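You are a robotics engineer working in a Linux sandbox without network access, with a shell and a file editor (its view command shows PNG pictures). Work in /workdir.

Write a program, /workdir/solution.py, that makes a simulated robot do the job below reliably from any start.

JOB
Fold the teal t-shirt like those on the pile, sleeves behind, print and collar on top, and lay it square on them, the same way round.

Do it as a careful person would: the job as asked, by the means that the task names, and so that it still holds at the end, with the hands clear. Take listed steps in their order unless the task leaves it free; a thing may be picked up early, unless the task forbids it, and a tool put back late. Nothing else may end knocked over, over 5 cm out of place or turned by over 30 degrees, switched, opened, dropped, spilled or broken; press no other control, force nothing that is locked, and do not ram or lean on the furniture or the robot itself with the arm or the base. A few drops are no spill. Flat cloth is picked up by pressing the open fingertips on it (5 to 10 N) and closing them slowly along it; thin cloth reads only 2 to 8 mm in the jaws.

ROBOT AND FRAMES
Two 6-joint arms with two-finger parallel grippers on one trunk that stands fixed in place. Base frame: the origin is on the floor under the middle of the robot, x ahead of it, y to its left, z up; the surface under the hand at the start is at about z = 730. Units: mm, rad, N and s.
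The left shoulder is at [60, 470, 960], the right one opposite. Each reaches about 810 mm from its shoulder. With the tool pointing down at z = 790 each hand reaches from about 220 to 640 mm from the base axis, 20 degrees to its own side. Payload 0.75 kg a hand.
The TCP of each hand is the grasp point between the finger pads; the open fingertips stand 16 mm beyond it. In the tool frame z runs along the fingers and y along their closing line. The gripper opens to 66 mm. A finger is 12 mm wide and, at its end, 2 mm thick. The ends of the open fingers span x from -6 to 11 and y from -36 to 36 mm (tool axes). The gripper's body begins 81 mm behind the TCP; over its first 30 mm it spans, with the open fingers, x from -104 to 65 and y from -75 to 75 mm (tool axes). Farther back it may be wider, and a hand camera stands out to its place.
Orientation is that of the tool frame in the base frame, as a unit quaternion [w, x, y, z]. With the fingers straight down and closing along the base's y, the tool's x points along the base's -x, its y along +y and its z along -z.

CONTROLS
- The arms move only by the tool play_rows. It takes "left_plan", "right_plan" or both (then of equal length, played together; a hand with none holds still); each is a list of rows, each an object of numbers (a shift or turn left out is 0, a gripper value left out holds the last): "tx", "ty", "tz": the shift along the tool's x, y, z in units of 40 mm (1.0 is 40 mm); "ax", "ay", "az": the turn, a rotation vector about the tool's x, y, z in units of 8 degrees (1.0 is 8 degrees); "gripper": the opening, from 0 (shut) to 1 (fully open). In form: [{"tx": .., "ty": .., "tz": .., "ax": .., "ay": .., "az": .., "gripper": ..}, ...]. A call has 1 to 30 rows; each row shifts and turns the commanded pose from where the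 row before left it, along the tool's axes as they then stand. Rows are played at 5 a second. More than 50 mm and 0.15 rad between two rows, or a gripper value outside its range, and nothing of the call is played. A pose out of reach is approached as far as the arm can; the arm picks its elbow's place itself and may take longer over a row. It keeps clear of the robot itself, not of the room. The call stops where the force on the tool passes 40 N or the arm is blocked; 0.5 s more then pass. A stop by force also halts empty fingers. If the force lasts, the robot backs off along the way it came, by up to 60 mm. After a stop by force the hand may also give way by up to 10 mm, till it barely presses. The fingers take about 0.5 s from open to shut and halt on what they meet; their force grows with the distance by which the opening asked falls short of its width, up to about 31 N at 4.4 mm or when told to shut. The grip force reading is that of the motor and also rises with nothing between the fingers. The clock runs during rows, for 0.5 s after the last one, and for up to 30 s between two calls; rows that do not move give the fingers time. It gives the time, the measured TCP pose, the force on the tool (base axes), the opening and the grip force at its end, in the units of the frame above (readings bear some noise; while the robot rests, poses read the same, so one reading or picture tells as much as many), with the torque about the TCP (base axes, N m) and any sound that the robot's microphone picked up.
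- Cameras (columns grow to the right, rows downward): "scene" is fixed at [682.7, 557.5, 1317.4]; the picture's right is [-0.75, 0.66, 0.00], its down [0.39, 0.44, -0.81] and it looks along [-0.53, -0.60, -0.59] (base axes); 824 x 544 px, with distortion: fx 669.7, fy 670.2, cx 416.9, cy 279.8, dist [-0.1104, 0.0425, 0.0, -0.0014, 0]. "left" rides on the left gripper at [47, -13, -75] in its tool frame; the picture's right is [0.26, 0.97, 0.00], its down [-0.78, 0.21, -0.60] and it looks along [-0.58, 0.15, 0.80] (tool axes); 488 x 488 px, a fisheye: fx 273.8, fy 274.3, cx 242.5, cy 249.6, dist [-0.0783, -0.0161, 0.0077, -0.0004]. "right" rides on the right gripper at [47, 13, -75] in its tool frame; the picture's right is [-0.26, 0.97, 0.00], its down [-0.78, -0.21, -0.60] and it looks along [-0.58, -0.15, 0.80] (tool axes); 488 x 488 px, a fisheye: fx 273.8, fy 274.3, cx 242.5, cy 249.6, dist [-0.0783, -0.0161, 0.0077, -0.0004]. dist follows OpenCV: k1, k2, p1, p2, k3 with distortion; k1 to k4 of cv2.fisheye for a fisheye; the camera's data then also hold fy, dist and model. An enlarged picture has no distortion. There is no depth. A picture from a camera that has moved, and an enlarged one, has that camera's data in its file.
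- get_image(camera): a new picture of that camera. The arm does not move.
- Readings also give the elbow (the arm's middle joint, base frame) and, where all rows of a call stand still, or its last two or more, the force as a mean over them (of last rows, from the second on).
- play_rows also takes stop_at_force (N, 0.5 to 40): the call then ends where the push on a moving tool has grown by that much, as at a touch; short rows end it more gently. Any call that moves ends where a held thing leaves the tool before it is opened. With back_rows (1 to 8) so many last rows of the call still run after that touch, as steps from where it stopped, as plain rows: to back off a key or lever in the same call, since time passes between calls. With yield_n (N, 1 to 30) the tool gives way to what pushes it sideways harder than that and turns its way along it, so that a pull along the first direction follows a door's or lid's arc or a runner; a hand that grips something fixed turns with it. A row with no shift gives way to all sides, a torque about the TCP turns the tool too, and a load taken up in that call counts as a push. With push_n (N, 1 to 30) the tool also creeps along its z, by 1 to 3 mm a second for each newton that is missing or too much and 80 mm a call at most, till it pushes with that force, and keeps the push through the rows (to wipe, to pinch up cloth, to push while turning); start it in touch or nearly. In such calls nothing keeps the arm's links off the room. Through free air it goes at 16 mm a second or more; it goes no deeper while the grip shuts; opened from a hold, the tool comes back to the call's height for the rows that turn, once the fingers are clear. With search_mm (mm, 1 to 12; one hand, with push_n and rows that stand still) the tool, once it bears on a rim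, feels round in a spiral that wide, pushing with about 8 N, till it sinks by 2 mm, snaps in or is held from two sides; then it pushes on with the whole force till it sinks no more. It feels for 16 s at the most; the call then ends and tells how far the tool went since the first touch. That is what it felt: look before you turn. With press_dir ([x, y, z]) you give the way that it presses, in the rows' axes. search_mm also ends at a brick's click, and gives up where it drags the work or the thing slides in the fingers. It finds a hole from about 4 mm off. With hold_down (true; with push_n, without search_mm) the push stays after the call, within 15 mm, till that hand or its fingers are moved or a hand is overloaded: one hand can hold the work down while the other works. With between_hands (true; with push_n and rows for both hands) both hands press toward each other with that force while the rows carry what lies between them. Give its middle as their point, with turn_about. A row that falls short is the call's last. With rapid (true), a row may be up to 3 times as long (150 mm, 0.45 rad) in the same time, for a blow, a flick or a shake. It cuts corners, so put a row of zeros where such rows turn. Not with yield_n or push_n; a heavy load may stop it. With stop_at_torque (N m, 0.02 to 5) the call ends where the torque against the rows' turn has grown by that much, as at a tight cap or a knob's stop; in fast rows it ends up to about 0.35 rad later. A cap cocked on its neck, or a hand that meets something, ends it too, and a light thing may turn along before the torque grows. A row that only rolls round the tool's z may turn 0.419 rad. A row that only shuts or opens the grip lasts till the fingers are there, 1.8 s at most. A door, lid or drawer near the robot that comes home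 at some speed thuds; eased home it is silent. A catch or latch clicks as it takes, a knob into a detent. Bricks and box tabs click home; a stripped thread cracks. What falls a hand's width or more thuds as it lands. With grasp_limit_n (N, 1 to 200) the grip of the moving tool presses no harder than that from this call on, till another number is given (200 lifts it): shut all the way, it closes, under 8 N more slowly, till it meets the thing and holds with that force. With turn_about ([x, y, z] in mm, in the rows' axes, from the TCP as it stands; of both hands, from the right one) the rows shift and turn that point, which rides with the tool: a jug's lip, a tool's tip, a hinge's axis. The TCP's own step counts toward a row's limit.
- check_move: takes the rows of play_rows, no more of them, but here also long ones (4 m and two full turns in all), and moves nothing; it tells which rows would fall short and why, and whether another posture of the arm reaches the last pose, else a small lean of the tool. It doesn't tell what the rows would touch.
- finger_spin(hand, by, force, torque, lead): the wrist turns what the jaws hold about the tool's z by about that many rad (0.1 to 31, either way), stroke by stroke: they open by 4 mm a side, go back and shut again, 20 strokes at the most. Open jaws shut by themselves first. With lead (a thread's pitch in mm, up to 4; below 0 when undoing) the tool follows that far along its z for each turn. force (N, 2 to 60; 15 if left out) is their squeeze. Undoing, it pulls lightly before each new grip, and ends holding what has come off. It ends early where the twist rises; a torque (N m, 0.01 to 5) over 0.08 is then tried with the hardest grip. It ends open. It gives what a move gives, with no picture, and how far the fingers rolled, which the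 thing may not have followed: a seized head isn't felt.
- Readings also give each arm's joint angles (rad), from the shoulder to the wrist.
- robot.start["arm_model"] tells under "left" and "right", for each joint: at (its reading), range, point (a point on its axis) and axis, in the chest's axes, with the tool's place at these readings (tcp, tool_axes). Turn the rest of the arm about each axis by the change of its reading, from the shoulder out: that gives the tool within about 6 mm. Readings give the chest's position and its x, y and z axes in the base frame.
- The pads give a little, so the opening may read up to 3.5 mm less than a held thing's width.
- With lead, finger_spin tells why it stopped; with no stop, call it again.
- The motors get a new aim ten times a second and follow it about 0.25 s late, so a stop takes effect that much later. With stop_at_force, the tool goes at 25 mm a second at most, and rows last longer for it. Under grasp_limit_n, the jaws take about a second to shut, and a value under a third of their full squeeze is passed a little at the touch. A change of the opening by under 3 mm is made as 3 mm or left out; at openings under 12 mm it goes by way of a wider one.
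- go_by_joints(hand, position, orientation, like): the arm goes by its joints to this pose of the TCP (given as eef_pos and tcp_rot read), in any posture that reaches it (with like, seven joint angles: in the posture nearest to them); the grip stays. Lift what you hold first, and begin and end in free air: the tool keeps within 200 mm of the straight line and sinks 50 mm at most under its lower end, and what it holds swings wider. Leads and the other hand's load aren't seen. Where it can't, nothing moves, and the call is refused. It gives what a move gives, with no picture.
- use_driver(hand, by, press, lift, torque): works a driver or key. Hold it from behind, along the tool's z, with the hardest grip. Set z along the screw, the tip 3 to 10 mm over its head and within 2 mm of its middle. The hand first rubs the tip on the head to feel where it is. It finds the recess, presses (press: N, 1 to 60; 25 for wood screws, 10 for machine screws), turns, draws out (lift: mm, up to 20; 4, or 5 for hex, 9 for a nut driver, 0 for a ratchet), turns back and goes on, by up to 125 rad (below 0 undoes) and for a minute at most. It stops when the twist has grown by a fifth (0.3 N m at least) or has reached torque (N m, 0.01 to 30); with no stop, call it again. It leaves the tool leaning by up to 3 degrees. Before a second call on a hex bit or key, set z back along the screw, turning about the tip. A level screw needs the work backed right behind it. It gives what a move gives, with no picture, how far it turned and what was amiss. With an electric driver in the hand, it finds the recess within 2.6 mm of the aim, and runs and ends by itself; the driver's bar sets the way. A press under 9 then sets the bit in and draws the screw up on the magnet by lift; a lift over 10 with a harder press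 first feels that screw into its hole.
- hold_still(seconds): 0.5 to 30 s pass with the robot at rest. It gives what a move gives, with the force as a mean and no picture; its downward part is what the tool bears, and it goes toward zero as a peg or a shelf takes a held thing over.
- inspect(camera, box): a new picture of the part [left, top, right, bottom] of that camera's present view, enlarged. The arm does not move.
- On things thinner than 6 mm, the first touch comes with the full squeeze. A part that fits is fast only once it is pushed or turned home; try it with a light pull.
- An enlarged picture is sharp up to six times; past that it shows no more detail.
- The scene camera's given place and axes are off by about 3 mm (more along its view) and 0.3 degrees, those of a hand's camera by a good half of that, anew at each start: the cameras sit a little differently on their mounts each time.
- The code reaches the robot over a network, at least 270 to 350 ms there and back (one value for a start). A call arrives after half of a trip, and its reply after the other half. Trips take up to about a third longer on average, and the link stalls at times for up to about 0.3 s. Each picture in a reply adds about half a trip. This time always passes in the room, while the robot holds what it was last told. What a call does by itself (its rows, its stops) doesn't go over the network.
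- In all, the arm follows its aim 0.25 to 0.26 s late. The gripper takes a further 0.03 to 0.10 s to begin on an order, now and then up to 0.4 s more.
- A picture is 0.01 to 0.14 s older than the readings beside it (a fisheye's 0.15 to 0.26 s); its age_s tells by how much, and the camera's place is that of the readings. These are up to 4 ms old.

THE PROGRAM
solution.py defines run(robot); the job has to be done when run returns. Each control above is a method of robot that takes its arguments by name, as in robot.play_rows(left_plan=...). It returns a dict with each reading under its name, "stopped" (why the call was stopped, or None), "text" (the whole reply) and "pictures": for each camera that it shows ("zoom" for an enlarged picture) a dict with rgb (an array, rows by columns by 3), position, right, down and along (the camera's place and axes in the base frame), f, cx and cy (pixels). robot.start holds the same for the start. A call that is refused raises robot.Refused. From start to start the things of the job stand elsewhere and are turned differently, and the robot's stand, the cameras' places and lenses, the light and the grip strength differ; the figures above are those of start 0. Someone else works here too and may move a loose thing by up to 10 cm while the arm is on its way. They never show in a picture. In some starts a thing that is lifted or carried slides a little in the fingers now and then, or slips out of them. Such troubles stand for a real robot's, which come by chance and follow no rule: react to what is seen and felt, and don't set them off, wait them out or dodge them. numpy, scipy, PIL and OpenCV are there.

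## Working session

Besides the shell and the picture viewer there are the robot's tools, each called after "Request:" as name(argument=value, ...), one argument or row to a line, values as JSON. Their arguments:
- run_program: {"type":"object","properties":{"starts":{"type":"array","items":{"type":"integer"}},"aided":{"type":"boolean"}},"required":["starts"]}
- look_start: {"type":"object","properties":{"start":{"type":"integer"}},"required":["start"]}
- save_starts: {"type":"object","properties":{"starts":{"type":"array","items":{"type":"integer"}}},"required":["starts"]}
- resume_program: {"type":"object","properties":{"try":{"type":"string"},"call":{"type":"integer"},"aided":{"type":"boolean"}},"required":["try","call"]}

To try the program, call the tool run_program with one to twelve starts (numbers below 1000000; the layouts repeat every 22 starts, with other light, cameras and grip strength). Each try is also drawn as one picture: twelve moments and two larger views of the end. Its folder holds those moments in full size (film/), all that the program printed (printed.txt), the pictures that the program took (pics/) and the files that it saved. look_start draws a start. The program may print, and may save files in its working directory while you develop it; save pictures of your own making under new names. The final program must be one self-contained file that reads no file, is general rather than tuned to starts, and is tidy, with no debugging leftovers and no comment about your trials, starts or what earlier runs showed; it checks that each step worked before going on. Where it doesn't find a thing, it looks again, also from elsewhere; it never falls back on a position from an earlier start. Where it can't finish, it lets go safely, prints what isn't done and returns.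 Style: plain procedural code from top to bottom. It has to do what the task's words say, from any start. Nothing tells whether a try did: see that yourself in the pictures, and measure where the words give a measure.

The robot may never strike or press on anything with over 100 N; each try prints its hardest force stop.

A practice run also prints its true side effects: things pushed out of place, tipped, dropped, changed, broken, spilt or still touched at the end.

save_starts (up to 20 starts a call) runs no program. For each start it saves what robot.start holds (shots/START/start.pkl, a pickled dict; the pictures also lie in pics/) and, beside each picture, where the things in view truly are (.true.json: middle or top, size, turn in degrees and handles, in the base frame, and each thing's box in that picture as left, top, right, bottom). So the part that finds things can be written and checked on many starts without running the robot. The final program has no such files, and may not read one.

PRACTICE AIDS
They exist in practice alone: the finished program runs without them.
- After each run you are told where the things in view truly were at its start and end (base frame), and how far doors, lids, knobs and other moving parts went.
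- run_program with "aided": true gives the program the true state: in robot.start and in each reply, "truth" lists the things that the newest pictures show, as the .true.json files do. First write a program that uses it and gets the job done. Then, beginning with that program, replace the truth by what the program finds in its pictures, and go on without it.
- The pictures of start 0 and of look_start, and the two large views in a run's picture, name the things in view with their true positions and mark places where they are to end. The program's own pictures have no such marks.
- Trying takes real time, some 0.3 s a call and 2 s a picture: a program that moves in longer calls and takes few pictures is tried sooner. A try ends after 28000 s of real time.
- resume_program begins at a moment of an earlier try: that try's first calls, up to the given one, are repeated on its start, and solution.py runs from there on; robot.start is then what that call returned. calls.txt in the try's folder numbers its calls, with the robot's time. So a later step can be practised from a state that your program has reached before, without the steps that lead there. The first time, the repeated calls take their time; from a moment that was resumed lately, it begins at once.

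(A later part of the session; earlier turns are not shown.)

```bash
cd /workdir/src; wc -l *.py; cat e_job.py
```

```text
   70 a_base.py
  140 b_see.py
    8 build.py
  222 c_move.py
  119 d_look.py
  386 e_job.py
    2 z_cp.py
   45 z_dev.py
   20 z_film.py
    5 z_lay.py
    7 z_res.py
 1024 total

# ---------------------------------------------------------------- folding

def abreast(line, half, ahead, height):
    """Both hands side by side across a line (a frame), their fingers closing along it."""
    return {hand: (at(line, ahead, SIDE[hand] * half, TABLE + height), down(line[2] - SIDE[hand] * 90)) for hand in HANDS}


def grips_across(line, left, right):
    """Both hands on the table at these (a, b), their fingers closing along a line."""
    return {hand: level(hand, at(line, *spot), line[2] - SIDE[hand] * 90) for hand, spot in zip(HANDS, (left, right))}


def take_hem(shirt):
    """Picks the shirt up by its hem, first drawing that away from the robot if it lies too near."""
    for attempt in range(5):
        before = scene_view()
        lack = 240 - min(at(shirt, HEM, b)[0] for b in (-143, 143))
        ahead = HEM + (105 if lack > 0 else 22)
        station = grips_across(shirt, (ahead, 143), (ahead, -143))
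        hover(station, 36)
        if attempt > 2 or not changed(before):
            pinch(station, 36)
            if lack <= 0:
                return shirt
            way = (lack + 16) * heading(shirt[2])
            move(shifted(way / 3 + 25 * UP), shifted(way + 18 * UP), pace=10)
            let_go(24, 90 * UP)
            shirt = shirt + way
        shirt = find_hem(shirt)
        tell("dragged")  #DEV
    raise Trouble("the hem stays too near the robot to be picked up")


def turn_over(shirt):
    """Hangs the shirt by its hem and lays it out again print up; returns about where it then lies."""
    half, length = half_span() + 2, COLLAR - HEM - 22
    hem, line = np.array([*at(shirt, HEM, 0)[:2], shirt[2]]), np.array([205., 92., -10.])
    hung = abreast(line, half, 5, length + 25)
    move(abreast(hem, half, 50, 60), abreast((hem + line) / 2, half, 90, 250), hung, pace=28)
    settle(hung)
    show("hung")  #DEV
    check_hold()
    move(abreast(line, half, 55, length - 18), abreast(line, half, 410, 60), abreast(line, half, 455, 14), pace=18)
    show("laid")  #DEV
    check_hold()
    let_go(26, 15 * heading(line[2]) + 30 * UP, 110 * UP)
    return np.array([*at(line, 150, 0)[:2], line[2] + 180])


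def take_middle(shirt):
    """Picks the shirt up near both side seams, half way between collar and hem."""
    for attempt in range(3):
        shirt, views = find_front(shirt, TABLE + 5, PRINT + 0.5 * (SHOULDERS + FLANKS))
        tell("flipped")  #DEV
        before, offsets = scene_view(), {}
        for hand in HANDS:
            reach = edge(views[hand], shirt, (FOLD - 10, -SIDE[hand] * 100), (0, -SIDE[hand]), 80)
            offsets[hand] = 143 if reach is None else np.clip(100 + reach - 23, 110, 145)
        log("offsets", offsets)  #DEV
        station = grips_across(shirt - [0, 0, 180], (-FOLD, offsets[LEFT]), (-FOLD - 5, -offsets[RIGHT]))
        hover(station, 36)
        if not changed(before):
            break
    pinch(station, 36)


def fold_in_half():
    """Hangs the shirt from its middle and lays it down doubled, print on top; returns about where it then lies."""
    checkpoint("half")  #DEV
    half, length = half_span() + 3, COLLAR - FOLD
    line = np.array([218., 172., 0.])
    lifted = {hand: (pose_of(hand)[0] + [-30, 0, 60], down(-SIDE[hand] * 90)) for hand in HANDS}
    hung = abreast(line, half, 0, length + 30)
    move(lifted, abreast(line, half, 60, 190), hung, pace=18)
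    settle(hung)
    show("hung")  #DEV
    check_hold()
    laid = abreast(line, half, 282, 12)
    move(*[abreast(line, half, *point) for point in ((6, 188), (115, 176), (205, 135), (262, 58))], laid, pace=15)
    settle(laid)
    show("halved")  #DEV
    check_hold()
    let_go(26, np.array([10, 0, 30]), np.array([10, 0, 110]))
    return np.array([*at(line, 165, 0)[:2], 180])


def find_doubled(near):
    """Finds the doubled shirt; returns its frame, the a of its fold and the points of the table that it covers."""
    shirt, views = find_front(near, TABLE + 14, PRINT + 0.5 * SHOULDERS)
    reach = edge(views[RIGHT] + views[LEFT], shirt, (-70, CREASE), (-1, 0), 110)
    a, b = within(shirt, np.moveaxis(GRID, -1, 0))
    cloth = GRID[(views[RIGHT] > 0.5) & (np.abs(a) < 140) & (np.abs(b) < 275)][::5]
    tell("half"); log("fold", reach, "cloth to y", cloth[:, 1].min())  #DEV
    return shirt, FOLD if reach is None else -70 - reach, cloth


def in_file(line, half, aside, z, swung):
    """Both hands on a line along the shirt, the right one at the collar; swung goes from 0 to 1 as they change places.

    Their bodies have no room side by side, so they lean out of each other's way.
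    """
    right, left, sideways = (np.interp(swung, [0, 0.5, 0.75, 1], leans)
                             for leans in ([30, 20, 12, 0], [0, 12, 16, 16], [0, 0, 20, 35]))
    yaw = line[2]
    return {RIGHT: (at(line, half, aside, z), lean(down(yaw - 180), yaw - 180, right)),
            LEFT: (at(line, -half, aside, z), lean(lean(down(yaw), yaw, left), yaw - 90, sideways))}


def take_side(shirt):
    """Picks the doubled shirt up along the line of one side fold.

    Returns the frames that the middle between the hands has there and is to have on the pile.
    """
    for attempt in range(3):
        pile = state["pile"] = find_pile(state["pile"])
        before = scene_view()
        shirt, fold, _ = find_doubled(shirt)
        grips = np.clip(fold + 16, -125, -93) + np.array([max(160, COLLAR - 59 - fold), 0])
        middle, half = np.mean(grips), np.ptp(grips) / 2
        start = np.array([*at(shirt, middle, CREASE)[:2], shirt[2]])
        station = in_file(start, half, 0, TABLE + 7, 0)
        apart = {hand: (tip + [0, SIDE[hand] * 120, 170], down(shirt[2] - (180 if hand == RIGHT else 310)))
                 for hand, (tip, axes) in station.items()}
        travel(apart, 54)
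        move({hand: (tip + 90 * UP, axes) for hand, (tip, axes) in station.items()}, pace=30)
        if attempt == 2 or not changed(before):
            break
        move(apart, pace=30)
    pinch(station, 54, 12)
    return start, np.array([*at(pile, middle - (fold + COLLAR) / 2 + 2, 0)[:2], pile[2] + 357])


def swing_round(start, end):
    """Hangs the doubled shirt from that line and swings it round over the pile; returns half the hands' span."""
    half = half_span() + 1
    top = PILE_TOP + 375
    move(*[in_file(start, half, -aside, TABLE + height, 0) for aside, height in ((30, 60), (40, 200), (20, 380))], pace=18, opening=0)
    show("hung")  #DEV
    check_hold()
    move(*[in_file(start + (end - start) * share, half, 60 * share, top, share) for share in np.linspace(0, 1, 9)[1:]])
    settle(in_file(end, half, 60, top, 1))
    show("turned"); tell("turned")  #DEV
    check_hold()
    return half


# The way of the left and the right hand over the pile, each as (b, height).
TO_AND_FRO = [((36, 335), (38, 335)), ((3, 266), (-5, 280)), ((-65, 238), (-68, 236)), ((-99, 186), (-110, 188)),
              ((-92, 168), (-101, 170)), ((31, 62), (30, 62)), ((78, 22), (78, 22))]


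def fold_onto_pile(end, half):
    """Lays the hanging shirt on the pile to and fro, so that both of its sides come to lie under its front."""
    checkpoint("lay", end, half)  #DEV
    stations = [{hand: in_file(end, half, aside, PILE_TOP + height, 1)[hand] for hand, (aside, height) in zip(HANDS, points)}
                for points in TO_AND_FRO]
    laid = stations[-1]
    move(*stations, pace=12)
    settle(laid)
    show("laid"); tell("laid")  #DEV
    check_hold()
    out = heading(end[2] + 90)
    let_go(28, 18 * out + 25 * UP, 30 * out + 130 * UP)
    move({**shifted(np.array([0, 200, 40]), [LEFT]), **shifted(np.array([0, -100, 40]), [RIGHT])}, pace=40)


# ---------------------------------------------------------------- sliding the pile
# A push is (its heading in the pile's frame, its length, its slant from that heading, the turn that it gives).
# The fingers widen upward: with the tips tilted inward only they touch the pile, and what lies on it is spared.

def slid(pile, push, share=1.):
    """The pile after a share of a push, or of each of many."""
    face, length, slant, spin = np.transpose(push)
    way = np.radians(pile[2] + face + slant + spin * share / 2)
    return pile + share * np.stack([length * np.cos(way), length * np.sin(way), spin], -1)


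def against(pile, face, offset, choices):
    """The right hand's pose low at a side of the pile, for the first (tilt, gap) that the arm can take, or None."""
    frame = pile + [0, 0, face]
    for tilt, gap in choices:
        tip = at(frame, -PILE_HALF[face % 180] - gap, offset, TABLE + (10 if tilt > 0 else 6))
        axes = lean(down(frame[2]), frame[2], tilt)
        if overreach(RIGHT, tip, axes) <= -3 and wrist_bent(RIGHT, tip, axes) and crowding(RIGHT, tip, axes) <= 0:
            return tip, axes
    return None


def stroke(pile, push, loaded):
    """The poses for a push with both open fingertips, the first of them clear of the pile, or None."""
    face, length, slant, spin = push
    offset = -PILE_HALF[face % 180] * np.tan(np.radians(slant)) - 110 ** 2 * np.radians(spin) / length
    if abs(offset) > PILE_HALF[(face + 90) % 180] - 42:
        return None
    clear = [(tilt, max(29, 33 - 1.2 * tilt)) for tilt in range(26, -20, -3)] if loaded else [(-19, 35 if pile[1] > -355 else 29)]
    touching = [(tilt, max(2, 11 - 0.45 * tilt)) for tilt in (range(26, -5, -3) if loaded else [-19])]
    poses = [against(pile, face, offset, clear)]
    for share in np.linspace(0, 1, 5):
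        if poses[-1] is not None:
            poses.append(against(slid(pile, push, share), face, offset, touching))
    return None if poses[-1] is None else poses


def pushes(face, lengths, slants, curves):
    return np.array([(face, length, slant, curve * length / 200) for length in lengths for slant in slants for curve in curves])


FETCHES = {face: pushes(face, range(10, 300, 10), range(-most, most + 1, 6), range(-48, 49, 8)) for face, most in ((90, 24), (180, 12))}
RETURNS = [pushes(face, range(10, 300, 10), (-6, 0, 6), range(-48, 49, 8)) for face in (-90, 0, 180)]
DETOURS = [push for face in (-90, 0) for push in pushes(face, range(60, 181, 30), [0], (-40, -20, 0, 20, 40, 60))]


def shove(poses):
    """Comes down beside the pile, pushes and goes up again; tells whether the pile was still there to be pushed."""
    before, (tip, axes) = scene_view(), poses[0]
    travel({RIGHT: (tip + 150 * UP, axes)})
    if changed(before):
        return False
    move({RIGHT: (tip + 25 * UP, axes)}, pace=30)
    move({RIGHT: poses[0]}, pace=10)
    show("down")  #DEV
    move(*[{RIGHT: pose} for pose in poses[1:]], pace=10)
    show("pushed")  #DEV
    move(shifted((poses[-1][0] - pose_of(RIGHT)[0]) * [1, 1, 0], [RIGHT]))
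    show("pushed")  #DEV
    back = 12 * poses[-1][1][:, 0] * [1, 1, 0]
    move(shifted(back + 5 * UP, [RIGHT]), shifted(2 * back + 160 * UP, [RIGHT]), pace=25)
    return True


def strain(pile):
    """By how much the pile lies beyond where both hands can lay the shirt on it."""
    def distance(hand, a, b):
        return np.linalg.norm((at(pile, a, b) - SHOULDER[hand])[:2])
    return max(distance(LEFT, -100, -100) - 765, distance(LEFT, -100, 82) - 670,
               distance(RIGHT, 65, 82) - 670, 260 - at(pile, -100, 82)[0])


def push_nearer(pile, cloth, ahead):
    """The next push toward where both hands reach the pile, at about this x and clear of the cloth, or None."""
    def aside(frame):
        return np.degrees(np.arctan2(*within(frame - [0, 0, (frame[2] + 6) / 2], (ahead, -170)) * np.array([-1, 1])))

    def cost(push):
        frame = slid(pile, push)
        effort = 0.2 * push[1] + 0.6 * abs(push[2]) + 0.3 * abs(push[3])
        if push[0] == 180:
            return effort + 3 * abs(aside(frame) - 6) + abs(frame[2] + 6)
        a, b = within(frame, cloth.T)
        nearness = 125 - b[np.abs(a) < 135].min(initial=999)
        return effort + 5 * max(strain(frame) + 4, 0) + 3 * max(nearness, 0) + 0.5 * abs(frame[0] - ahead) + 1.5 * abs(frame[2] + 5)

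    face = 180 if aside(pile) > 27 and pile[0] > 425 else 90
    return next((push for push in sorted(FETCHES[face], key=cost) if stroke(pile, push, False)), None)


def fetch_pile(cloth):
    """Finds the pile and pushes it within reach of both hands."""
    pile = state["pile"] = find_pile(np.array([420., -320., 0.]), radius=260, swing=60)
    ahead = np.clip(pile[0] - 60, 385, 410)
    for _ in range(6):
        push = None if strain(pile) < 10 and pile[0] < 430 else push_nearer(pile, cloth, ahead)
        if push is None:
            break
        log("push", push, slid(pile, push), round(strain(slid(pile, push))))  #DEV
        if shove(stroke(pile, push, False)):
            state.setdefault("home", pile)
            pile = slid(pile, push)
        pile = state["pile"] = find_pile(pile)
    if strain(pile) > 20:
        raise Trouble("the pile does not come within reach of both hands")


def miss(pile, home):
    return np.linalg.norm((pile - home) * [1, 1, 1.8], axis=-1)


def way_back(pile, home, count):
    """The cost and the first push of the best way home in at most so many pushes."""
    best = (3 * max(miss(pile, home), 10), None)
    direct = [many[np.argmin(miss(slid(pile, many), home) + 0.15 * np.abs(many[:, 2:]).sum(1))] for many in RETURNS]
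    for push in direct + (DETOURS if count > 1 else []):
        end = slid(pile, push)
        poses = count > 0 and miss(end, home) < miss(pile, home) - 8 and stroke(pile, push, True)
        if poses:
            tilts = [np.degrees(-axes[2, 0]) for tip, axes in poses]
            upright = 2 * max((12 if push[0] == 0 else 19) - min(tilts[1:]), 0) + 2 * max(4 - tilts[0], 0)
            cramped = 2 * max(275 - poses[0][0][0], 0)
            cost = 20 + upright + cramped + way_back(end, home, count - 1)[0]
            if cost < best[0]:
                best = (cost, push)
    return best


def return_pile():
    """Pushes the pile back to its place, but not against the robot's plate.

    It follows the pile by the print on top, and looks again part way through a long push.
    """
    pile, top, home = state["pile"], state["top"], state["home"]
    aim = home + [max(6, 205 - min(at(home, -PILE_HALF[0], b)[0] for b in (-95, 95))), -9, 0]
    a, b = within(top, pile)
    for _ in range(8):
        log("return", pile, aim, miss(pile, aim))  #DEV
        push = way_back(pile, aim, 3)[1] if miss(pile, aim) > 20 else None
        if push is None:
            break
        if push[1] > 170:
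            push = push * [1, 0.6, 1, 0.6]
        log("stroke", push, miss(slid(pile, push), aim), [round(np.degrees(np.arcsin(-p[1][2, 0]))) for p in stroke(pile, push, True)])  #DEV
        seen = find_pile(slid(top, push) if shove(stroke(pile, push, True)) else top, SHIRT_PRINT)
        pile = state["pile"] = np.array([*at(seen, a, b)[:2], pile[2] + seen[2] - top[2]])
        top = seen
    if np.linalg.norm((pile - home)[:2] + [0, 7]) > 45 or abs(pile[2] - home[2]) > 27:
        raise Trouble("no push takes it any nearer")


# ---------------------------------------------------------------- the job

REST = {hand: (np.array([330., SIDE[hand] * 330., TABLE + 270]), down(-SIDE[hand] * 45)) for hand in HANDS}


def pat_down():
    """Presses the folds flat, then looks where the shirt lies on the pile."""
    pile = state["pile"]
    spots = [(-72, 66), (0, 66), (66, 66), (66, -66), (0, -66), (-72, -66), (-72, 0)]
    above, low = ([{RIGHT: (at(pile, a, b, PILE_TOP + height), down(pile[2] + 90))} for a, b in spots] for height in (75, 5))
    travel(above[0], 40)
    for over, on in zip(above, low):
        move(over, pace=30)
        move(on, pace=12)
        show("pat")  #DEV
        move(over)
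    move(shifted(60 * UP, [RIGHT]), pace=30)
    top = state["top"] = find_pile(pile, SHIRT_PRINT)
    log("packet", within(pile, top), top[2] - pile[2]); survey(pile, "laid")  #DEV
    if np.abs(within(pile, top)).max() > 25 or abs(top[2] - pile[2]) > 12:
        print("Not done: the shirt does not lie square on the pile.")


def fold_and_stack():
    start = state["robot"].start["pictures"]
    near = search(sum(top_view(camera, TABLE + 3) for camera in start.values()), FLAT_SHIRT, np.array([550., 100., 0.]), 600, 60)
    shirt, cameras, errors = find_flat_shirt(near)
    correct_hands(cameras, errors)
    tell("flat")  #DEV
    take_middle(turn_over(take_hem(shirt)))
    shirt, _, cloth = find_doubled(fold_in_half())
    travel({LEFT: REST[LEFT]})
    fetch_pile(cloth)
    checkpoint("side", shirt)  #DEV
    start, end = take_side(shirt)
    fold_onto_pile(end, swing_round(start, end))
    travel({LEFT: REST[LEFT]})
    pat_down()
    checkpoint("return")  #DEV
    if "home" in state:
        return_pile()
    survey(state["pile"], "home")  #DEV
    travel(REST)


def set_down():
    """Lowers whatever the hands still hold, lets go of it and lifts them clear."""
    state["aim"].update({hand: pose_of(hand) for hand in HANDS})
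    shut = [hand for hand in HANDS if state["reply"][hand + "_gripper_width"] < 15]
    try:
        if shut:
            move(shifted(min(0, PILE_TOP + 60 - min(pose_of(hand)[0][2] for hand in shut)) * UP, shut))
        let_go(40, max(0, TABLE + 220 - min(pose_of(hand)[0][2] for hand in HANDS)) * UP)
    except (Trouble, state["robot"].Refused):
        state["robot"].play_rows(left_plan=[{"gripper": 1}], right_plan=[{"gripper": 1}])


def run(robot):
    state.clear()
    state.update(robot=robot, reply=robot.start, error={hand: (np.zeros(3), np.eye(3)) for hand in HANDS})
    state.update(command={hand: reading(hand) for hand in HANDS}, aim={hand: pose_of(hand) for hand in HANDS})
    try:
        fold_and_stack()
    except (Trouble, robot.Refused) as trouble:
        log("TROUBLE", trouble)  #DEV
        set_down()
        print("Not done:", "the pile is not back in its place" if "top" in state else "the shirt is not folded and stacked", "-", trouble)
    finish()  #DEV
```

```bash
cd /workdir/src; cat a_base.py b_see.py c_move.py d_look.py; cat build.py z_dev.py
```

```text
import re

import cv2
import numpy as np
from scipy.ndimage import map_coordinates
from scipy.optimize import least_squares, minimize
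from scipy.spatial.transform import Rotation

# ---------------------------------------------------------------- the robot and the garment

LEFT, RIGHT = "left", "right"
HANDS = (LEFT, RIGHT)
SIDE = {LEFT: 1, RIGHT: -1}
SHOULDER = {LEFT: np.array([60., 470., 960.]), RIGHT: np.array([60., -470., 960.])}
UP = np.array([0., 0., 1.])
TABLE = 730.
PILE_TOP = TABLE + 42
PILE_PRINT, SHIRT_PRINT = TABLE + 37, TABLE + 66
PILE_HALF = {0: 115., 90: 95.}

# A frame is (x, y, yaw in degrees). Its origin is the middle of the folded front panel,
# a runs toward the collar and b to the left of that.
HEM, FOLD, COLLAR = -344., -115., 104.
BODY, CREASE = 167., 104.
HALF_OUTLINE = [(HEM, BODY), (-83, BODY), (-95, 204), (-5, 259), (59, 157), (93, 68), (COLLAR, 52), (94, 34), (90.5, 15)]
LEAVES = [[(-67, 1), (-64, 29), (-45, 42), (-46, 18)], [(-44, 1), (-41, 22), (-22, 35), (-24, 14)],
          [(-22, 2), (-19, 19), (0, 29), (-2, 12)], [(0, 2), (4, 15), (22, 23), (20, 9)]]

state = {}


class Trouble(Exception):
    """A step did not work and cannot be made good."""


def heading(deg):
    return np.array([np.cos(np.radians(deg)), np.sin(np.radians(deg)), 0.])


def wrap(deg):
    return (deg + 180) % 360 - 180


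def at(frame, a, b, z=TABLE):
    return np.array([frame[0], frame[1], z]) + a * heading(frame[2]) + b * heading(frame[2] + 90)


def within(frame, point):
    """The a and b of a point."""
    x, y, (cos, sin, _) = point[0] - frame[0], point[1] - frame[1], heading(frame[2])
    return x * cos + y * sin, y * cos - x * sin


def turn(vector):
    return Rotation.from_rotvec(vector).as_matrix()


def turn_between(first, second):
    return Rotation.from_matrix(first.T @ second).as_rotvec()


def down(yaw):
    """Fingers straight down, closing across the direction yaw, the camera behind them."""
    return turn(np.radians(yaw) * UP) @ np.diag([-1., 1., -1.])


def lean(axes, toward, deg):
    """Swings the fingertips toward a direction."""
    return turn(np.radians(deg) * heading(toward - 90)) @ axes


# ---------------------------------------------------------------- seeing

PIXEL = 2.
CORNER = np.array([40., -660.])
GRID = np.stack(np.meshgrid(np.arange(CORNER[0], 880, PIXEL), np.arange(CORNER[1], 660, PIXEL), indexing="ij"), -1)
OWN = np.stack(np.meshgrid(*[np.arange(-420, 421, PIXEL)] * 2, indexing="ij"), -1)


def depth_in(polygons):
    """How far each point of OWN lies inside the polygons (below 0 outside)."""
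    mask = np.zeros((1681, 1681), np.uint8)
    for polygon in polygons:
        cv2.fillPoly(mask, [np.round((np.array(polygon)[:, ::-1] + 420) * 2).astype(np.int32)], 1)
    inside, outside = (cv2.distanceTransform(m, cv2.DIST_L2, 5) for m in (mask, 1 - mask))
    return np.float64(inside - outside)[::4, ::4] / 2


def mirrored(points):
    return [(a, -b) for a, b in reversed(points)]


IN_SHIRT = depth_in([HALF_OUTLINE + mirrored(HALF_OUTLINE)])
IN_PRINT = depth_in(LEAVES + [mirrored(leaf) for leaf in LEAVES])

# Patterns weigh where cloth (above 0) and where print or table (below 0) should show.
FLAT_SHIRT = np.clip(IN_SHIRT / 3, -1, 1) * (np.abs(IN_SHIRT) < 25)
PRINT = np.clip(-IN_PRINT, -1.6, 1) * (IN_PRINT > -9) * (np.abs(OWN[..., 1]) > 3)
HEM_END = FLAT_SHIRT * (OWN[..., 0] < HEM + 75)
SHOULDERS = FLAT_SHIRT * (OWN[..., 0] > 40) * (np.abs(OWN[..., 1]) < 150)
FLANKS = FLAT_SHIRT * (OWN[..., 0] > -220) * (OWN[..., 0] < -110)


def project(camera, points):
    """The pixels at which a camera sees points; those that it cannot see fall off the picture."""
    x, y, z = np.moveaxis((points - camera["position"]) @ np.array([camera[k] for k in ("right", "down", "along")]).T, -1, 0)
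    k = camera["dist"]
    r = np.hypot(x, y) + 1e-9
    angle = np.arctan2(r, z)
    if camera["model"] == "fisheye":
        seen = angle < 1.1
        scale = angle * np.polyval([*k[::-1], 1], angle ** 2) / r
        u, v = x * scale, y * scale
    else:
        seen = angle < 0.8
        x, y = x / np.maximum(z, 1), y / np.maximum(z, 1)
        rr = x * x + y * y
        scale = np.polyval([k[4], k[1], k[0], 1], rr)
        u = x * scale + 2 * k[2] * x * y + k[3] * (rr + 2 * x * x)
        v = y * scale + 2 * k[3] * x * y + k[2] * (rr + 2 * y * y)
    return np.where(seen, camera["f"] * u + camera["cx"], -9), camera["fy"] * v + camera["cy"]


def top_view(camera, z):
    """The plane at height z from above: 1 for teal, -1 for light things, 0 for dark or unseen ones."""
    red, green, blue = np.moveaxis(cv2.GaussianBlur(camera["rgb"].astype(np.float32), (0, 0), 0.8), -1, 0)
    teal = (np.minimum(green, 1.4 * blue) - red) / (green + red + 12)
    cloth = np.median(green[teal > 0.2]) if (teal > 0.2).any() else 100
    dark = cv2.morphologyEx(np.uint8((teal < 0.12) & (red < 0.68 * cloth)), cv2.MORPH_OPEN, np.ones((4, 4)))
    picture = np.clip((teal - 0.13) / 0.07, -1, 1) * (1 - cv2.dilate(dark, np.ones((5, 5))))
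    u, v = project(camera, np.dstack([GRID, np.full(GRID.shape[:2], z)]))
    return cv2.remap(np.float32(picture), np.float32(u), np.float32(v), cv2.INTER_LINEAR)


def sample(view, frame, own):
    """What a top view shows at points given by their a and b."""
    points = frame[:2] + own @ np.array([heading(frame[2]), heading(frame[2] + 90)])[:, :2]
    return map_coordinates(view, np.moveaxis((points - CORNER) / PIXEL, -1, 0), float, order=2, prefilter=False)


def search(view, pattern, near, radius, swing):
    """The frame, within radius and swing of another, in which a pattern best fits a top view."""
    half = int(np.hypot(*OWN[pattern != 0].T).max() / PIXEL) + 1
    middle = OWN.shape[0] // 2
    padded = np.pad(view, half)
    far = np.linalg.norm(GRID - near[:2], axis=-1) > radius
    best = (-np.inf, near)
    for yaw in near[2] + np.arange(-swing, swing + 1, 5):
        matrix = cv2.getRotationMatrix2D((middle, middle), yaw, 1) + [[0, 0, half - middle]] * 2
        score = cv2.matchTemplate(padded, cv2.warpAffine(np.float32(pattern), matrix, (2 * half + 1,) * 2), cv2.TM_CCORR)
        score[far] = -np.inf
        cell = np.unravel_index(score.argmax(), score.shape)
        if score[cell] > best[0]:
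            best = (score[cell], np.array([*GRID[cell], yaw]))
    return best[1]


def refine(view, pattern, frame):
    """Returns the nearest best fit, the share of the pattern that shows and how well that agrees."""
    own, weight = OWN[pattern != 0], pattern[pattern != 0]
    frame = minimize(lambda f: -sample(view, f, own) @ weight, frame, method="Nelder-Mead",
                     options=dict(initial_simplex=frame - 1 + 4 * np.eye(4, 3), xatol=0.1, fatol=1)).x
    shown = sample(view, frame, own)
    seen = np.abs(shown) @ np.abs(weight) + 1e-6
    return frame, seen / np.abs(weight).sum(), shown @ weight / seen


def rim_rays(camera):
    """Rays from a camera to where cloth borders on the table."""
    view = top_view(camera, TABLE + 3)
    cloth = np.uint8(view > 0)
    rim = (cloth > cv2.erode(cloth, np.ones((3, 3)))) & (cv2.erode(view, np.ones((5, 5))) < -0.6)
    rim &= cv2.dilate(view, np.ones((5, 5))) > 0.6
    rim &= cv2.dilate(cv2.erode(np.uint8(view == 0), np.ones((2, 2))), np.ones((7, 7))) == 0
    points = np.c_[GRID[rim], np.full(rim.sum(), TABLE + 3)]
    rays = points - camera["position"]
    return rays[rays[:, 2] < -0.35 * np.linalg.norm(rays, axis=1)]


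def rim_misfit(camera, rays, frame, error):
    """How far those rays miss the flat shirt's outline, if the camera is off by error (a shift and a turn)."""
    eye = camera["position"] + error[:3]
    rays = rays @ turn(error[3:]).T
    rays = rays * ((TABLE + 3 - eye[2]) / np.minimum(rays[:, 2], -1))[:, None]
    own = ((eye + rays)[:, :2] - frame[:2]) @ np.array([heading(frame[2]), heading(frame[2] + 90)])[:, :2].T
    miss = map_coordinates(IN_SHIRT, (own.T + 420) / PIXEL, order=1, mode="nearest") - PIXEL / 2
    return miss / (np.linalg.norm(rays, axis=1) / camera["f"] + 0.7)


def fit_cameras(cameras, frame):
    """Fits the flat shirt's frame and each camera's error together; also returns each camera's misfit."""
    rays = {}
    for name, camera in cameras.items():
        found = rim_rays(camera)
        rays[name] = found[np.abs(rim_misfit(camera, found, frame, np.zeros(6))) < (8 if name == "scene" else 35)]
    spread = np.array([[3] * 3 + [0.005] * 3 if name == "scene" else [6] * 3 + [0.08] * 3 for name in cameras])

    def misfits(x):
        errors = x[3:].reshape(-1, 6) * spread
        return [rim_misfit(cameras[name], rays[name], frame + x[:3], error) for name, error in zip(cameras, errors)]

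    x = np.zeros(3 + spread.size)
    for scale in (5, 1.5, 0.5):
        def residuals(x):
            miss = 0.3 * np.concatenate(misfits(x)) / scale
            return np.r_[scale * np.sign(miss) * np.sqrt(np.log1p(miss ** 2)), x[3:]]
        x = least_squares(residuals, x, max_nfev=40).x
    quality = [np.median(np.abs(miss)) if len(miss) > 150 else np.inf for miss in misfits(x)]
    return frame + x[:3], dict(zip(cameras, x[3:].reshape(-1, 6) * spread)), dict(zip(cameras, quality))


# ---------------------------------------------------------------- moving
# A pose is (fingertip position, tool axes); a station gives a pose for one hand or both.

def reading(hand):
    """The TCP as the motors read it."""
    w, x, y, z = state["reply"][hand + "_tcp_rot"]
    return np.array(state["reply"][hand + "_eef_pos"], float), Rotation.from_quat([x, y, z, w]).as_matrix()


def pose_of(hand):
    """Where the fingertips truly are."""
    (position, axes), (offset, twist) = reading(hand), state["error"][hand]
    return position + offset * [1, 1, 0] + 16 * (twist @ axes)[:, 2], twist @ axes


def as_read(hand, tip, axes):
    offset, twist = state["error"][hand]
    return tip - 16 * axes[:, 2] - offset * [1, 1, 0], twist.T @ axes


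def overreach(hand, tip, axes):
    """By how much the wrist would lie beyond the arm's reach."""
    position, axes = as_read(hand, tip, axes)
    x, y, height = position - 200 * axes[:, 2] - SHOULDER[hand]
    radius = np.hypot(x, y)
    if height < 60 and radius > 300:
        return max(np.hypot(radius, height) - 592, np.hypot(radius - 298.5, height - 67) - 300)
    return np.hypot(radius, height) - 592


HAND_CORNERS = np.array([(x, y, z) for xs, half, zs in (((-25, 25), 45, [-50]), ((-30, 30), 75, (-91, -121)),
                                                        ((65,), 25, (-86, -106)), ((-104,), 28, (-110, -150)))
                         for x in xs for y in (-half, half) for z in zs])


def crowding(hand, tip, axes):
    """By how much the hand would come too near the plate that the arms stand on."""
    position, read_axes = as_read(hand, tip, axes)
    corners = np.vstack([tip + HAND_CORNERS @ axes.T, position + (HAND_CORNERS + 16 * UP) @ read_axes.T])
    return np.minimum(186 - corners[:, 0], 838 - corners[:, 2]).max()


def bearing(hand, point):
    return np.degrees(np.arctan2(*(point - SHOULDER[hand])[1::-1]))


def wrist_bent(hand, tip, axes):
    """Whether the fingers keep well under the forearm's line; near it the wrist whirls and cannot tell forces."""
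    position, axes = as_read(hand, tip, axes)
    wrist = position - 200 * axes[:, 2]
    span = np.linalg.norm(wrist - SHOULDER[hand])
    pitch = np.arcsin((wrist - SHOULDER[hand])[2] / span) - np.arccos(min(span / 606, 1))
    outward, upward = heading(bearing(hand, wrist)) @ axes[:, 2], axes[2, 2]
    return outward * np.cos(pitch) + upward * np.sin(pitch) < 0.95 and outward * np.sin(pitch) - upward * np.cos(pitch) > 0.14


def eased(hand, tip, axes):
    """Leans a hand just as far as it takes to keep off the plate and to reach."""
    for deg in range(41):
        upright = lean(axes, 180, deg)
        if crowding(hand, tip, upright) <= 0:
            break
    steepest = np.cos(np.radians(min(90, 45 + 0.6 * (tip[2] - TABLE))))
    for deg in range(91):
        axes = lean(upright, bearing(hand, tip), deg)
        if overreach(hand, tip, axes) <= 0 or (deg > 45 and -axes[2, 2] < steepest):
            break
    if overreach(hand, tip, axes) > 5: log("UNREACH", hand, tip, round(overreach(hand, tip, axes)))  #DEV
    return axes


def level(hand, tip, yaw, tilt=0):
    """The pose nearest to the given yaw and tilt in which both fingertips can press on a point."""
    for swing, deg in sorted(((s, d) for s in range(-30, 31, 5) for d in range(-40, 41, 2)),
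                             key=lambda v: 2.5 * abs(v[0]) + abs(v[1] - tilt)):
        axes = lean(down(yaw + swing), yaw + swing, deg)
        if max(overreach(hand, tip - 12 * UP, axes), crowding(hand, tip - 12 * UP, axes)) <= 3:
            if swing or deg != tilt: log("level", hand, tip, swing, deg)  #DEV
            return tip, axes
    raise Trouble("the %s hand cannot reach its place on the shirt" % hand)


def in_steps(start, stations, mm, rad):
    """Cuts the way through some stations into steps of at most this length and turn."""
    path = []
    for goal in stations:
        legs = {hand: (goal[hand][0] - start[hand][0], turn_between(start[hand][1], goal[hand][1])) for hand in goal}
        count = int(max(max(np.linalg.norm(way) / mm, np.linalg.norm(spin) / rad) for way, spin in legs.values())) + 1
        for share in np.arange(1, count + 1) / count:
            path.append({hand: (start[hand][0] + way * share, start[hand][1] @ turn(spin * share))
                         for hand, (way, spin) in legs.items()})
        start = goal
    return path


def row(before, after, opening):
    shift = before[1].T @ (after[0] - before[0]) / 40
    spin = np.degrees(turn_between(before[1], after[1])) / 8
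    values = dict(zip(("tx", "ty", "tz", "ax", "ay", "az"), map(float, [*shift, *spin])))
    return values if opening is None else dict(values, gripper=opening / 66)


def nearer(pose, other, mm, rad):
    """A pose brought toward another by at most this length and turn."""
    way, spin = other[0] - pose[0], turn_between(pose[1], other[1])
    return (pose[0] + way * mm / max(np.linalg.norm(way), mm, 1e-6),
            pose[1] @ turn(spin * rad / max(np.linalg.norm(spin), rad, 1e-6)))


def play(path, opening=None, mm=48):
    """Plays a path of TCP poses; after a row that fell short or a stop it takes the path up again."""
    hands, command, setbacks = list(path[0]), state["command"], 0
    while path:
        path = in_steps(command, path, mm, 0.14)
        steps = list(zip([command] + path, path[:30]))
        reply = state["reply"] = state["robot"].play_rows(
            **{hand + "_plan": [row(a[hand], b[hand], opening) for a, b in steps] for hand in hands})
        short = re.findall(r"(left|right) hand out of reach.*?row (\d+).*?by ([\d.]+) mm and ([\d.]+) rad", reply["text"])
        done = int(short[0][1]) if short else len(steps)
        command.update(path[done - 1])
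        for hand, _, length, angle in short:
            command[hand] = nearer(command[hand], reading(hand), float(length), float(angle))
        if reply["stopped"] and not short:
            command.update({hand: reading(hand) for hand in hands})
            done = int(np.argmin([sum(np.linalg.norm(b[hand][0] - command[hand][0]) for hand in hands) for _, b in steps])) + 1
        if short or reply["stopped"]:
            show("SHORT " + " ".join(l for l in reply["text"].splitlines() if "out of reach" in l).replace("out of reach, approached as far as the arm can", "") if short else "STOP " + reply["stopped"])  #DEV
            setbacks += 1
            if setbacks > (5 if short else 2):
                state["aim"].update({hand: pose_of(hand) for hand in hands})
                raise Trouble("an arm is held up on its way")
        path = path[done:]


def move(*stations, pace=20, opening=None):
    """Goes through the stations in straight lines, at pace mm a row."""
    path = in_steps(state["aim"], stations, pace, 0.12)
    play([{hand: as_read(hand, tip, eased(hand, tip, axes)) for hand, (tip, axes) in step.items()} for step in path],
         opening, min(48, 2 * pace))
    state["aim"].update(stations[-1])


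def travel(station, opening=66):
    """Goes through free air, turning each wrist the way that keeps it off its end stop."""
    halfway = {}
    for hand, goal in station.items():
        ends = (state["aim"][hand], goal)
        rolls = [wrap(np.degrees(np.arctan2(-axes[0, 1], axes[1, 1])) - bearing(hand, tip)) for tip, axes in ends]
        tip = (ends[0][0] + ends[1][0]) / 2
        halfway[hand] = (np.array([*tip[:2], max(ends[0][0][2], ends[1][0][2])]), down(bearing(hand, tip) + np.mean(rolls)))
    move(halfway, station, pace=45, opening=opening)


def shifted(shift, hands=HANDS):
    return {hand: (state["aim"][hand][0] + shift, state["aim"][hand][1]) for hand in hands}


def settle(station):
    """Makes up for what the soft joints fell short of a station, but does not stretch what the hands hold."""
    lag = {hand: tip - pose_of(hand)[0] for hand, (tip, axes) in station.items()}
    if len(station) == 2:
        span = station[LEFT][0] - station[RIGHT][0]
        stretch = max((lag[LEFT] - lag[RIGHT]) @ span / (2 * span @ span), 0) * span
        lag = {hand: lag[hand] - SIDE[hand] * stretch for hand in HANDS}
    move({hand: (state["aim"][hand][0] + lag[hand], axes) for hand, (tip, axes) in station.items()})


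def jaws(opening, hands=HANDS):
    play([{hand: state["command"][hand] for hand in hands}], opening)


def holds(hand):
    return state["reply"][hand + "_gripper_width"] > 1


def check_hold():
    for hand in HANDS:
        if not holds(hand):
            raise Trouble("the shirt slipped out of the %s hand" % hand)


def press(station, force):
    """Lowers the open fingertips till they bear on the cloth; higher up, a force is more likely the joints' friction."""
    for _ in range(8):
        miss = {hand: tip - pose_of(hand)[0] for hand, (tip, axes) in station.items()}
        log("   press", {h[0]: (-m.round(), state["reply"][h + "_ft_force"][2]) for h, m in miss.items()})  #DEV
        station = {hand: pose for hand, pose in station.items()
                   if state["reply"][hand + "_ft_force"][2] < force + (9 if miss[hand][2] < -11 else 0)}
        if not station:
            return
        move({hand: shifted(miss[hand] * [0.6, 0.6, 0] - 3.5 * UP)[hand] for hand in station})


def pinch(station, opening, least=9):
    """Picks the cloth up at a station; a hand that comes up empty tries again and presses harder."""
    for force in (least, least + 3, least + 6):
        move({hand: (tip + 22 * UP, axes) for hand, (tip, axes) in station.items()}, pace=30, opening=opening)
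        move({hand: (tip + (tip - pose_of(hand)[0]) * [1, 1, 0] - 3 * UP, axes) for hand, (tip, axes) in station.items()}, pace=10)
        press(station, force)
        jaws(opening / 2, station)
        jaws(0, station)
        show("shut")  #DEV
        station = {hand: pose for hand, pose in station.items() if not holds(hand)}
        if not station:
            return
        move(shifted(30 * UP, station))
    raise Trouble("the fingers do not catch the cloth")


def hover(station, opening):
    travel({hand: (tip + 90 * UP, axes) for hand, (tip, axes) in station.items()}, opening)


def let_go(opening, *shifts):
    jaws(opening)
    move(*[shifted(shift) for shift in shifts], pace=16)


def half_span():
    return np.linalg.norm((pose_of(LEFT)[0] - pose_of(RIGHT)[0])[:2]) / 2


# ---------------------------------------------------------------- finding things

def picture(name):
    """A new picture; that of a hand comes with the camera's true place and axes."""
    reply = state["robot"].get_image(camera=name)
    state["truth"] = {**state.get("truth", {}), name: reply.get("truth", [])}  #DEV
    camera = dict(reply["pictures"][name])
    if name in HANDS:
        tcp, (offset, twist) = reading(name)[0], state["error"][name]
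        camera["position"] = tcp + offset + twist @ (camera["position"] - tcp)
        camera.update({axis: twist @ camera[axis] for axis in ("right", "down", "along")})
    return camera


def scene_view():
    return top_view(picture("scene"), TABLE + 3)


def changed(before):
    """Whether the shirt or the pile has moved since an earlier view of the scene camera."""
    now = scene_view()
    count = [cv2.erode(np.uint8((bare < -0.8) & (cloth > 0.8)), np.ones((4, 4))).sum() for bare, cloth in ((before, now), (now, before))]
    if max(count): log("changed", count)  #DEV
    return min(count) > 80


def look_from(x, y):
    """Pictures of a place on the table from both hands and the scene camera."""
    travel({hand: (np.array([x, y + SIDE[hand] * 170, TABLE + 225]), lean(down(-SIDE[hand] * 90), -SIDE[hand] * 90, -8))
            for hand in HANDS})
    jaws(66)
    return {name: picture(name) for name in (*HANDS, "scene")}


def places_round(point):
    """A place to look from, then others nearby."""
    x, y = np.clip(point[0], 280, 430), np.clip(point[1], -40, 200)
    return [(x, y), (x - 60, y - 60), (x + 40, y + 50)]


def find_flat_shirt(near):
    """Finds the shirt as it lies spread out, and from its known outline the hands' true poses."""
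    for place in places_round(at(near, -120, 0)):
        cameras = look_from(*place)
        view = sum(top_view(camera, TABLE + 3) for camera in cameras.values())
        frame, errors, misfit = fit_cameras(cameras, search(view, FLAT_SHIRT, near, 600, 60))
        log("flat", frame, {k: np.r_[v[:3], np.degrees(v[3:])] for k, v in errors.items() if k in HANDS}, {k: round(v, 2) for k, v in misfit.items()})  #DEV
        if max(misfit[hand] for hand in HANDS) < 2:
            return frame, cameras, errors
    raise Trouble("no shirt is seen lying flat with its hem toward the robot")


def correct_hands(cameras, errors):
    for hand in HANDS:
        tcp, eye, twist = reading(hand)[0], cameras[hand]["position"], turn(errors[hand][3:])
        state["error"][hand] = (eye + errors[hand][:3] + twist @ (tcp - eye) - tcp, twist)
        state["aim"][hand] = pose_of(hand)


def find_hem(near):
    for place in places_round(at(near, HEM + 20, 0)):
        view = sum(top_view(camera, TABLE + 3) for camera in look_from(*place).values()) / 2
        frame, seen, fit = refine(view, HEM_END, search(view, HEM_END, near, 140, 25))
        log("hem", at(frame, HEM, -BODY), at(frame, HEM, BODY), round(seen, 2), round(fit, 2))  #DEV
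        if seen > 0.45 and fit > 0.85:
            return frame
    raise Trouble("the shirt's hem does not show")


def locate(views, pattern, near, radius, swing):
    """The frame of a print as the top views agree on it, or None."""
    found = []
    for name, view in views.items():
        frame, seen, fit = refine(view, PRINT, search(view, PRINT, near, radius, swing))
        log("  print", name, frame, round(seen, 2), round(fit, 2))  #DEV
        if seen > 0.5 and fit > 0.5:
            found.append((refine(view, pattern, frame)[0], seen * fit ** 2 * (0.3 if name == "scene" else 1)))
    if not found:
        return None
    best = max(found, key=lambda item: item[1])[0]
    frames, weights = zip(*[item for item in found if (np.abs(item[0] - best) < [20, 20, 12]).all()])
    return np.average(frames, axis=0, weights=weights)


def find_front(near, z, pattern):
    """Finds the shirt as it lies print up; also returns the top views."""
    for place in places_round(at(near, -40, 0)):
        views = {name: top_view(camera, z) for name, camera in look_from(*place).items()}
        frame = locate(views, pattern, near, 170, 35)
        log("front", frame)  #DEV
        if frame is not None:
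            return frame, views
    raise Trouble("the shirt's print does not show")


def edge(view, frame, start, way, longest):
    """How far the cloth reaches from a point (a, b) along a way; None if the view does not tell."""
    runs = np.arange(0, longest, 1.)
    lines = [np.array(start) + side * np.array(way[::-1]) + np.outer(runs, way) for side in (-8, 0, 8)]
    shown = sample(view, frame, np.array(lines)).mean(0)
    table = np.flatnonzero(shown < -0.2)
    return runs[table[0]] - 1 if len(table) and shown[max(table[0] - 8, 0)] > 0.2 else None


def find_pile(near, z=PILE_PRINT, radius=150, swing=35):
    """Finds the print on top of the pile, looking straight down on it with the right hand."""
    for dx, dy in ((0, 0), (-70, 50), (50, -40), (0, 0)):
        tip = np.array([np.clip(near[0] + dx - 20, 280, 520), max(near[1] + dy + 10, -380), z + 195])
        travel({RIGHT: (tip, lean(down(90), 90, -10))})
        jaws(66, [RIGHT])
        frame = locate({name: top_view(picture(name), z) for name in (RIGHT, "scene")}, PRINT, near, radius, swing)
        log("pile", frame, pile_truth())  #DEV
        if frame is not None:
            if np.linalg.norm(frame[:2] - tip[:2]) < 120:
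                return frame
            near = frame
    raise Trouble("the top of the pile does not show")

import sys,re
src="".join(open('/workdir/src/%s.py'%n).read() for n in ('a_base','b_see','c_move','d_look','e_job'))
if len(sys.argv)>1 and sys.argv[1]=='final':
    src="".join(l for l in src.splitlines(True) if not l.rstrip().endswith('#DEV'))
else:
    src+=open('/workdir/src/z_dev.py').read()
    for n in sys.argv[1:]: src+=open('/workdir/src/%s.py'%n).read()
open('/workdir/solution.py','w').write(src)

import time
np.set_printoptions(precision=1, suppress=True, linewidth=250, legacy="1.25")
T0 = time.time()
def log(*a):
    with open("log.txt", "a") as f: f.write(" ".join(str(np.round(x, 1)) if isinstance(x, (float, tuple)) else str(x) for x in a) + "\n")
def show(tag):
    r = state["reply"]; t = "%s t=%.0f/%.0f %s" % (tag, r["t"], time.time() - T0, (r["stopped"] or "")[:45])
    for s in HANDS:
        t += " | %s %s e%s F%s w%s g%.0f" % (s[0], pose_of(s)[0].round().astype(int), (reading(s)[0] - state["command"][s][0]).round().astype(int), np.round(r[s + "_ft_force"]).astype(int), r[s + "_gripper_width"], r[s + "_grip_force"])
    log(t)
def pile_truth():
    t = {a["centre"][2]: a for c in ("scene", "right") for a in state["truth"].get(c, []) if a["name"].startswith("folded")}
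    return [np.r_[t[k]["centre"][:2], t[k]["yaw"] + 90] for k in sorted(t)[::-1]]
def tell(tag):
    picture("scene")
    t = [a for c in ("scene", "right", "left") for a in state["truth"].get(c, []) if a["name"] == "teal t-shirt"]
    if t: t = t[0]; log("T", tag, "top", t["top_z"], "corners", np.array(t["corners"], int)[:, :2].tolist(), "own", np.array(t["own_corners"], int).tolist(), "neck", t["neck"], "open", t["lies_open"])
def zoom(p, r=200):
    c = state["robot"].start["pictures"]["scene"]; d = np.r_[p[:2], 780] - c["position"]; z = d @ c["along"]
    u, v, k = c["f"] * (d @ c["right"]) / z + c["cx"], c["f"] * (d @ c["down"]) / z + c["cy"], c["f"] * r / z
    box = [max(0, u - k), max(0, v - 0.7 * k), min(823, u + k), min(543, v + 0.7 * k)]
    if box[2] - box[0] > 30 and box[3] - box[1] > 30: return state["robot"].inspect(camera="scene", box=[int(x) for x in box])
def finish():
    picture("right"); tell("end"); log("endpile", pile_truth()); show("end")

def survey(p, tag):
    M = np.array([[-0.26, 0.97, 0], [-0.78, -0.21, -0.6], [-0.58, -0.15, 0.8]]); M = Rotation.from_matrix(M).as_matrix()
    R = np.array([-heading(p[2]), heading(p[2] + 90), -UP]).T @ M
    eye = np.r_[p[:2], 1100] + 25 * heading(p[2]); st = {RIGHT: (eye - R @ [47, 13, -91], R)}
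    travel(st); jaws(66, [RIGHT])
    state["robot"].inspect(camera="right", box=[102, 100, 382, 360]); picture("right"); tell(tag)
    log("S", tag, "pile", pile_truth()); zoom(p, 170)

def guard(f):
    def g(*a):
        try: return f(*a)
        except Exception as e: log("DEVERR", f.__name__, repr(e))
    return g
survey, tell, finish = map(guard, (survey, tell, finish))

import pickle
def checkpoint(tag, *args):
    keep = {k: v for k, v in state.items() if k not in ("robot", "reply", "truth")}
    pickle.dump((state["reply"]["t"], keep, args), open("cp_%s.pkl" % tag, "wb")); log("CP", tag, state["reply"]["t"])
```

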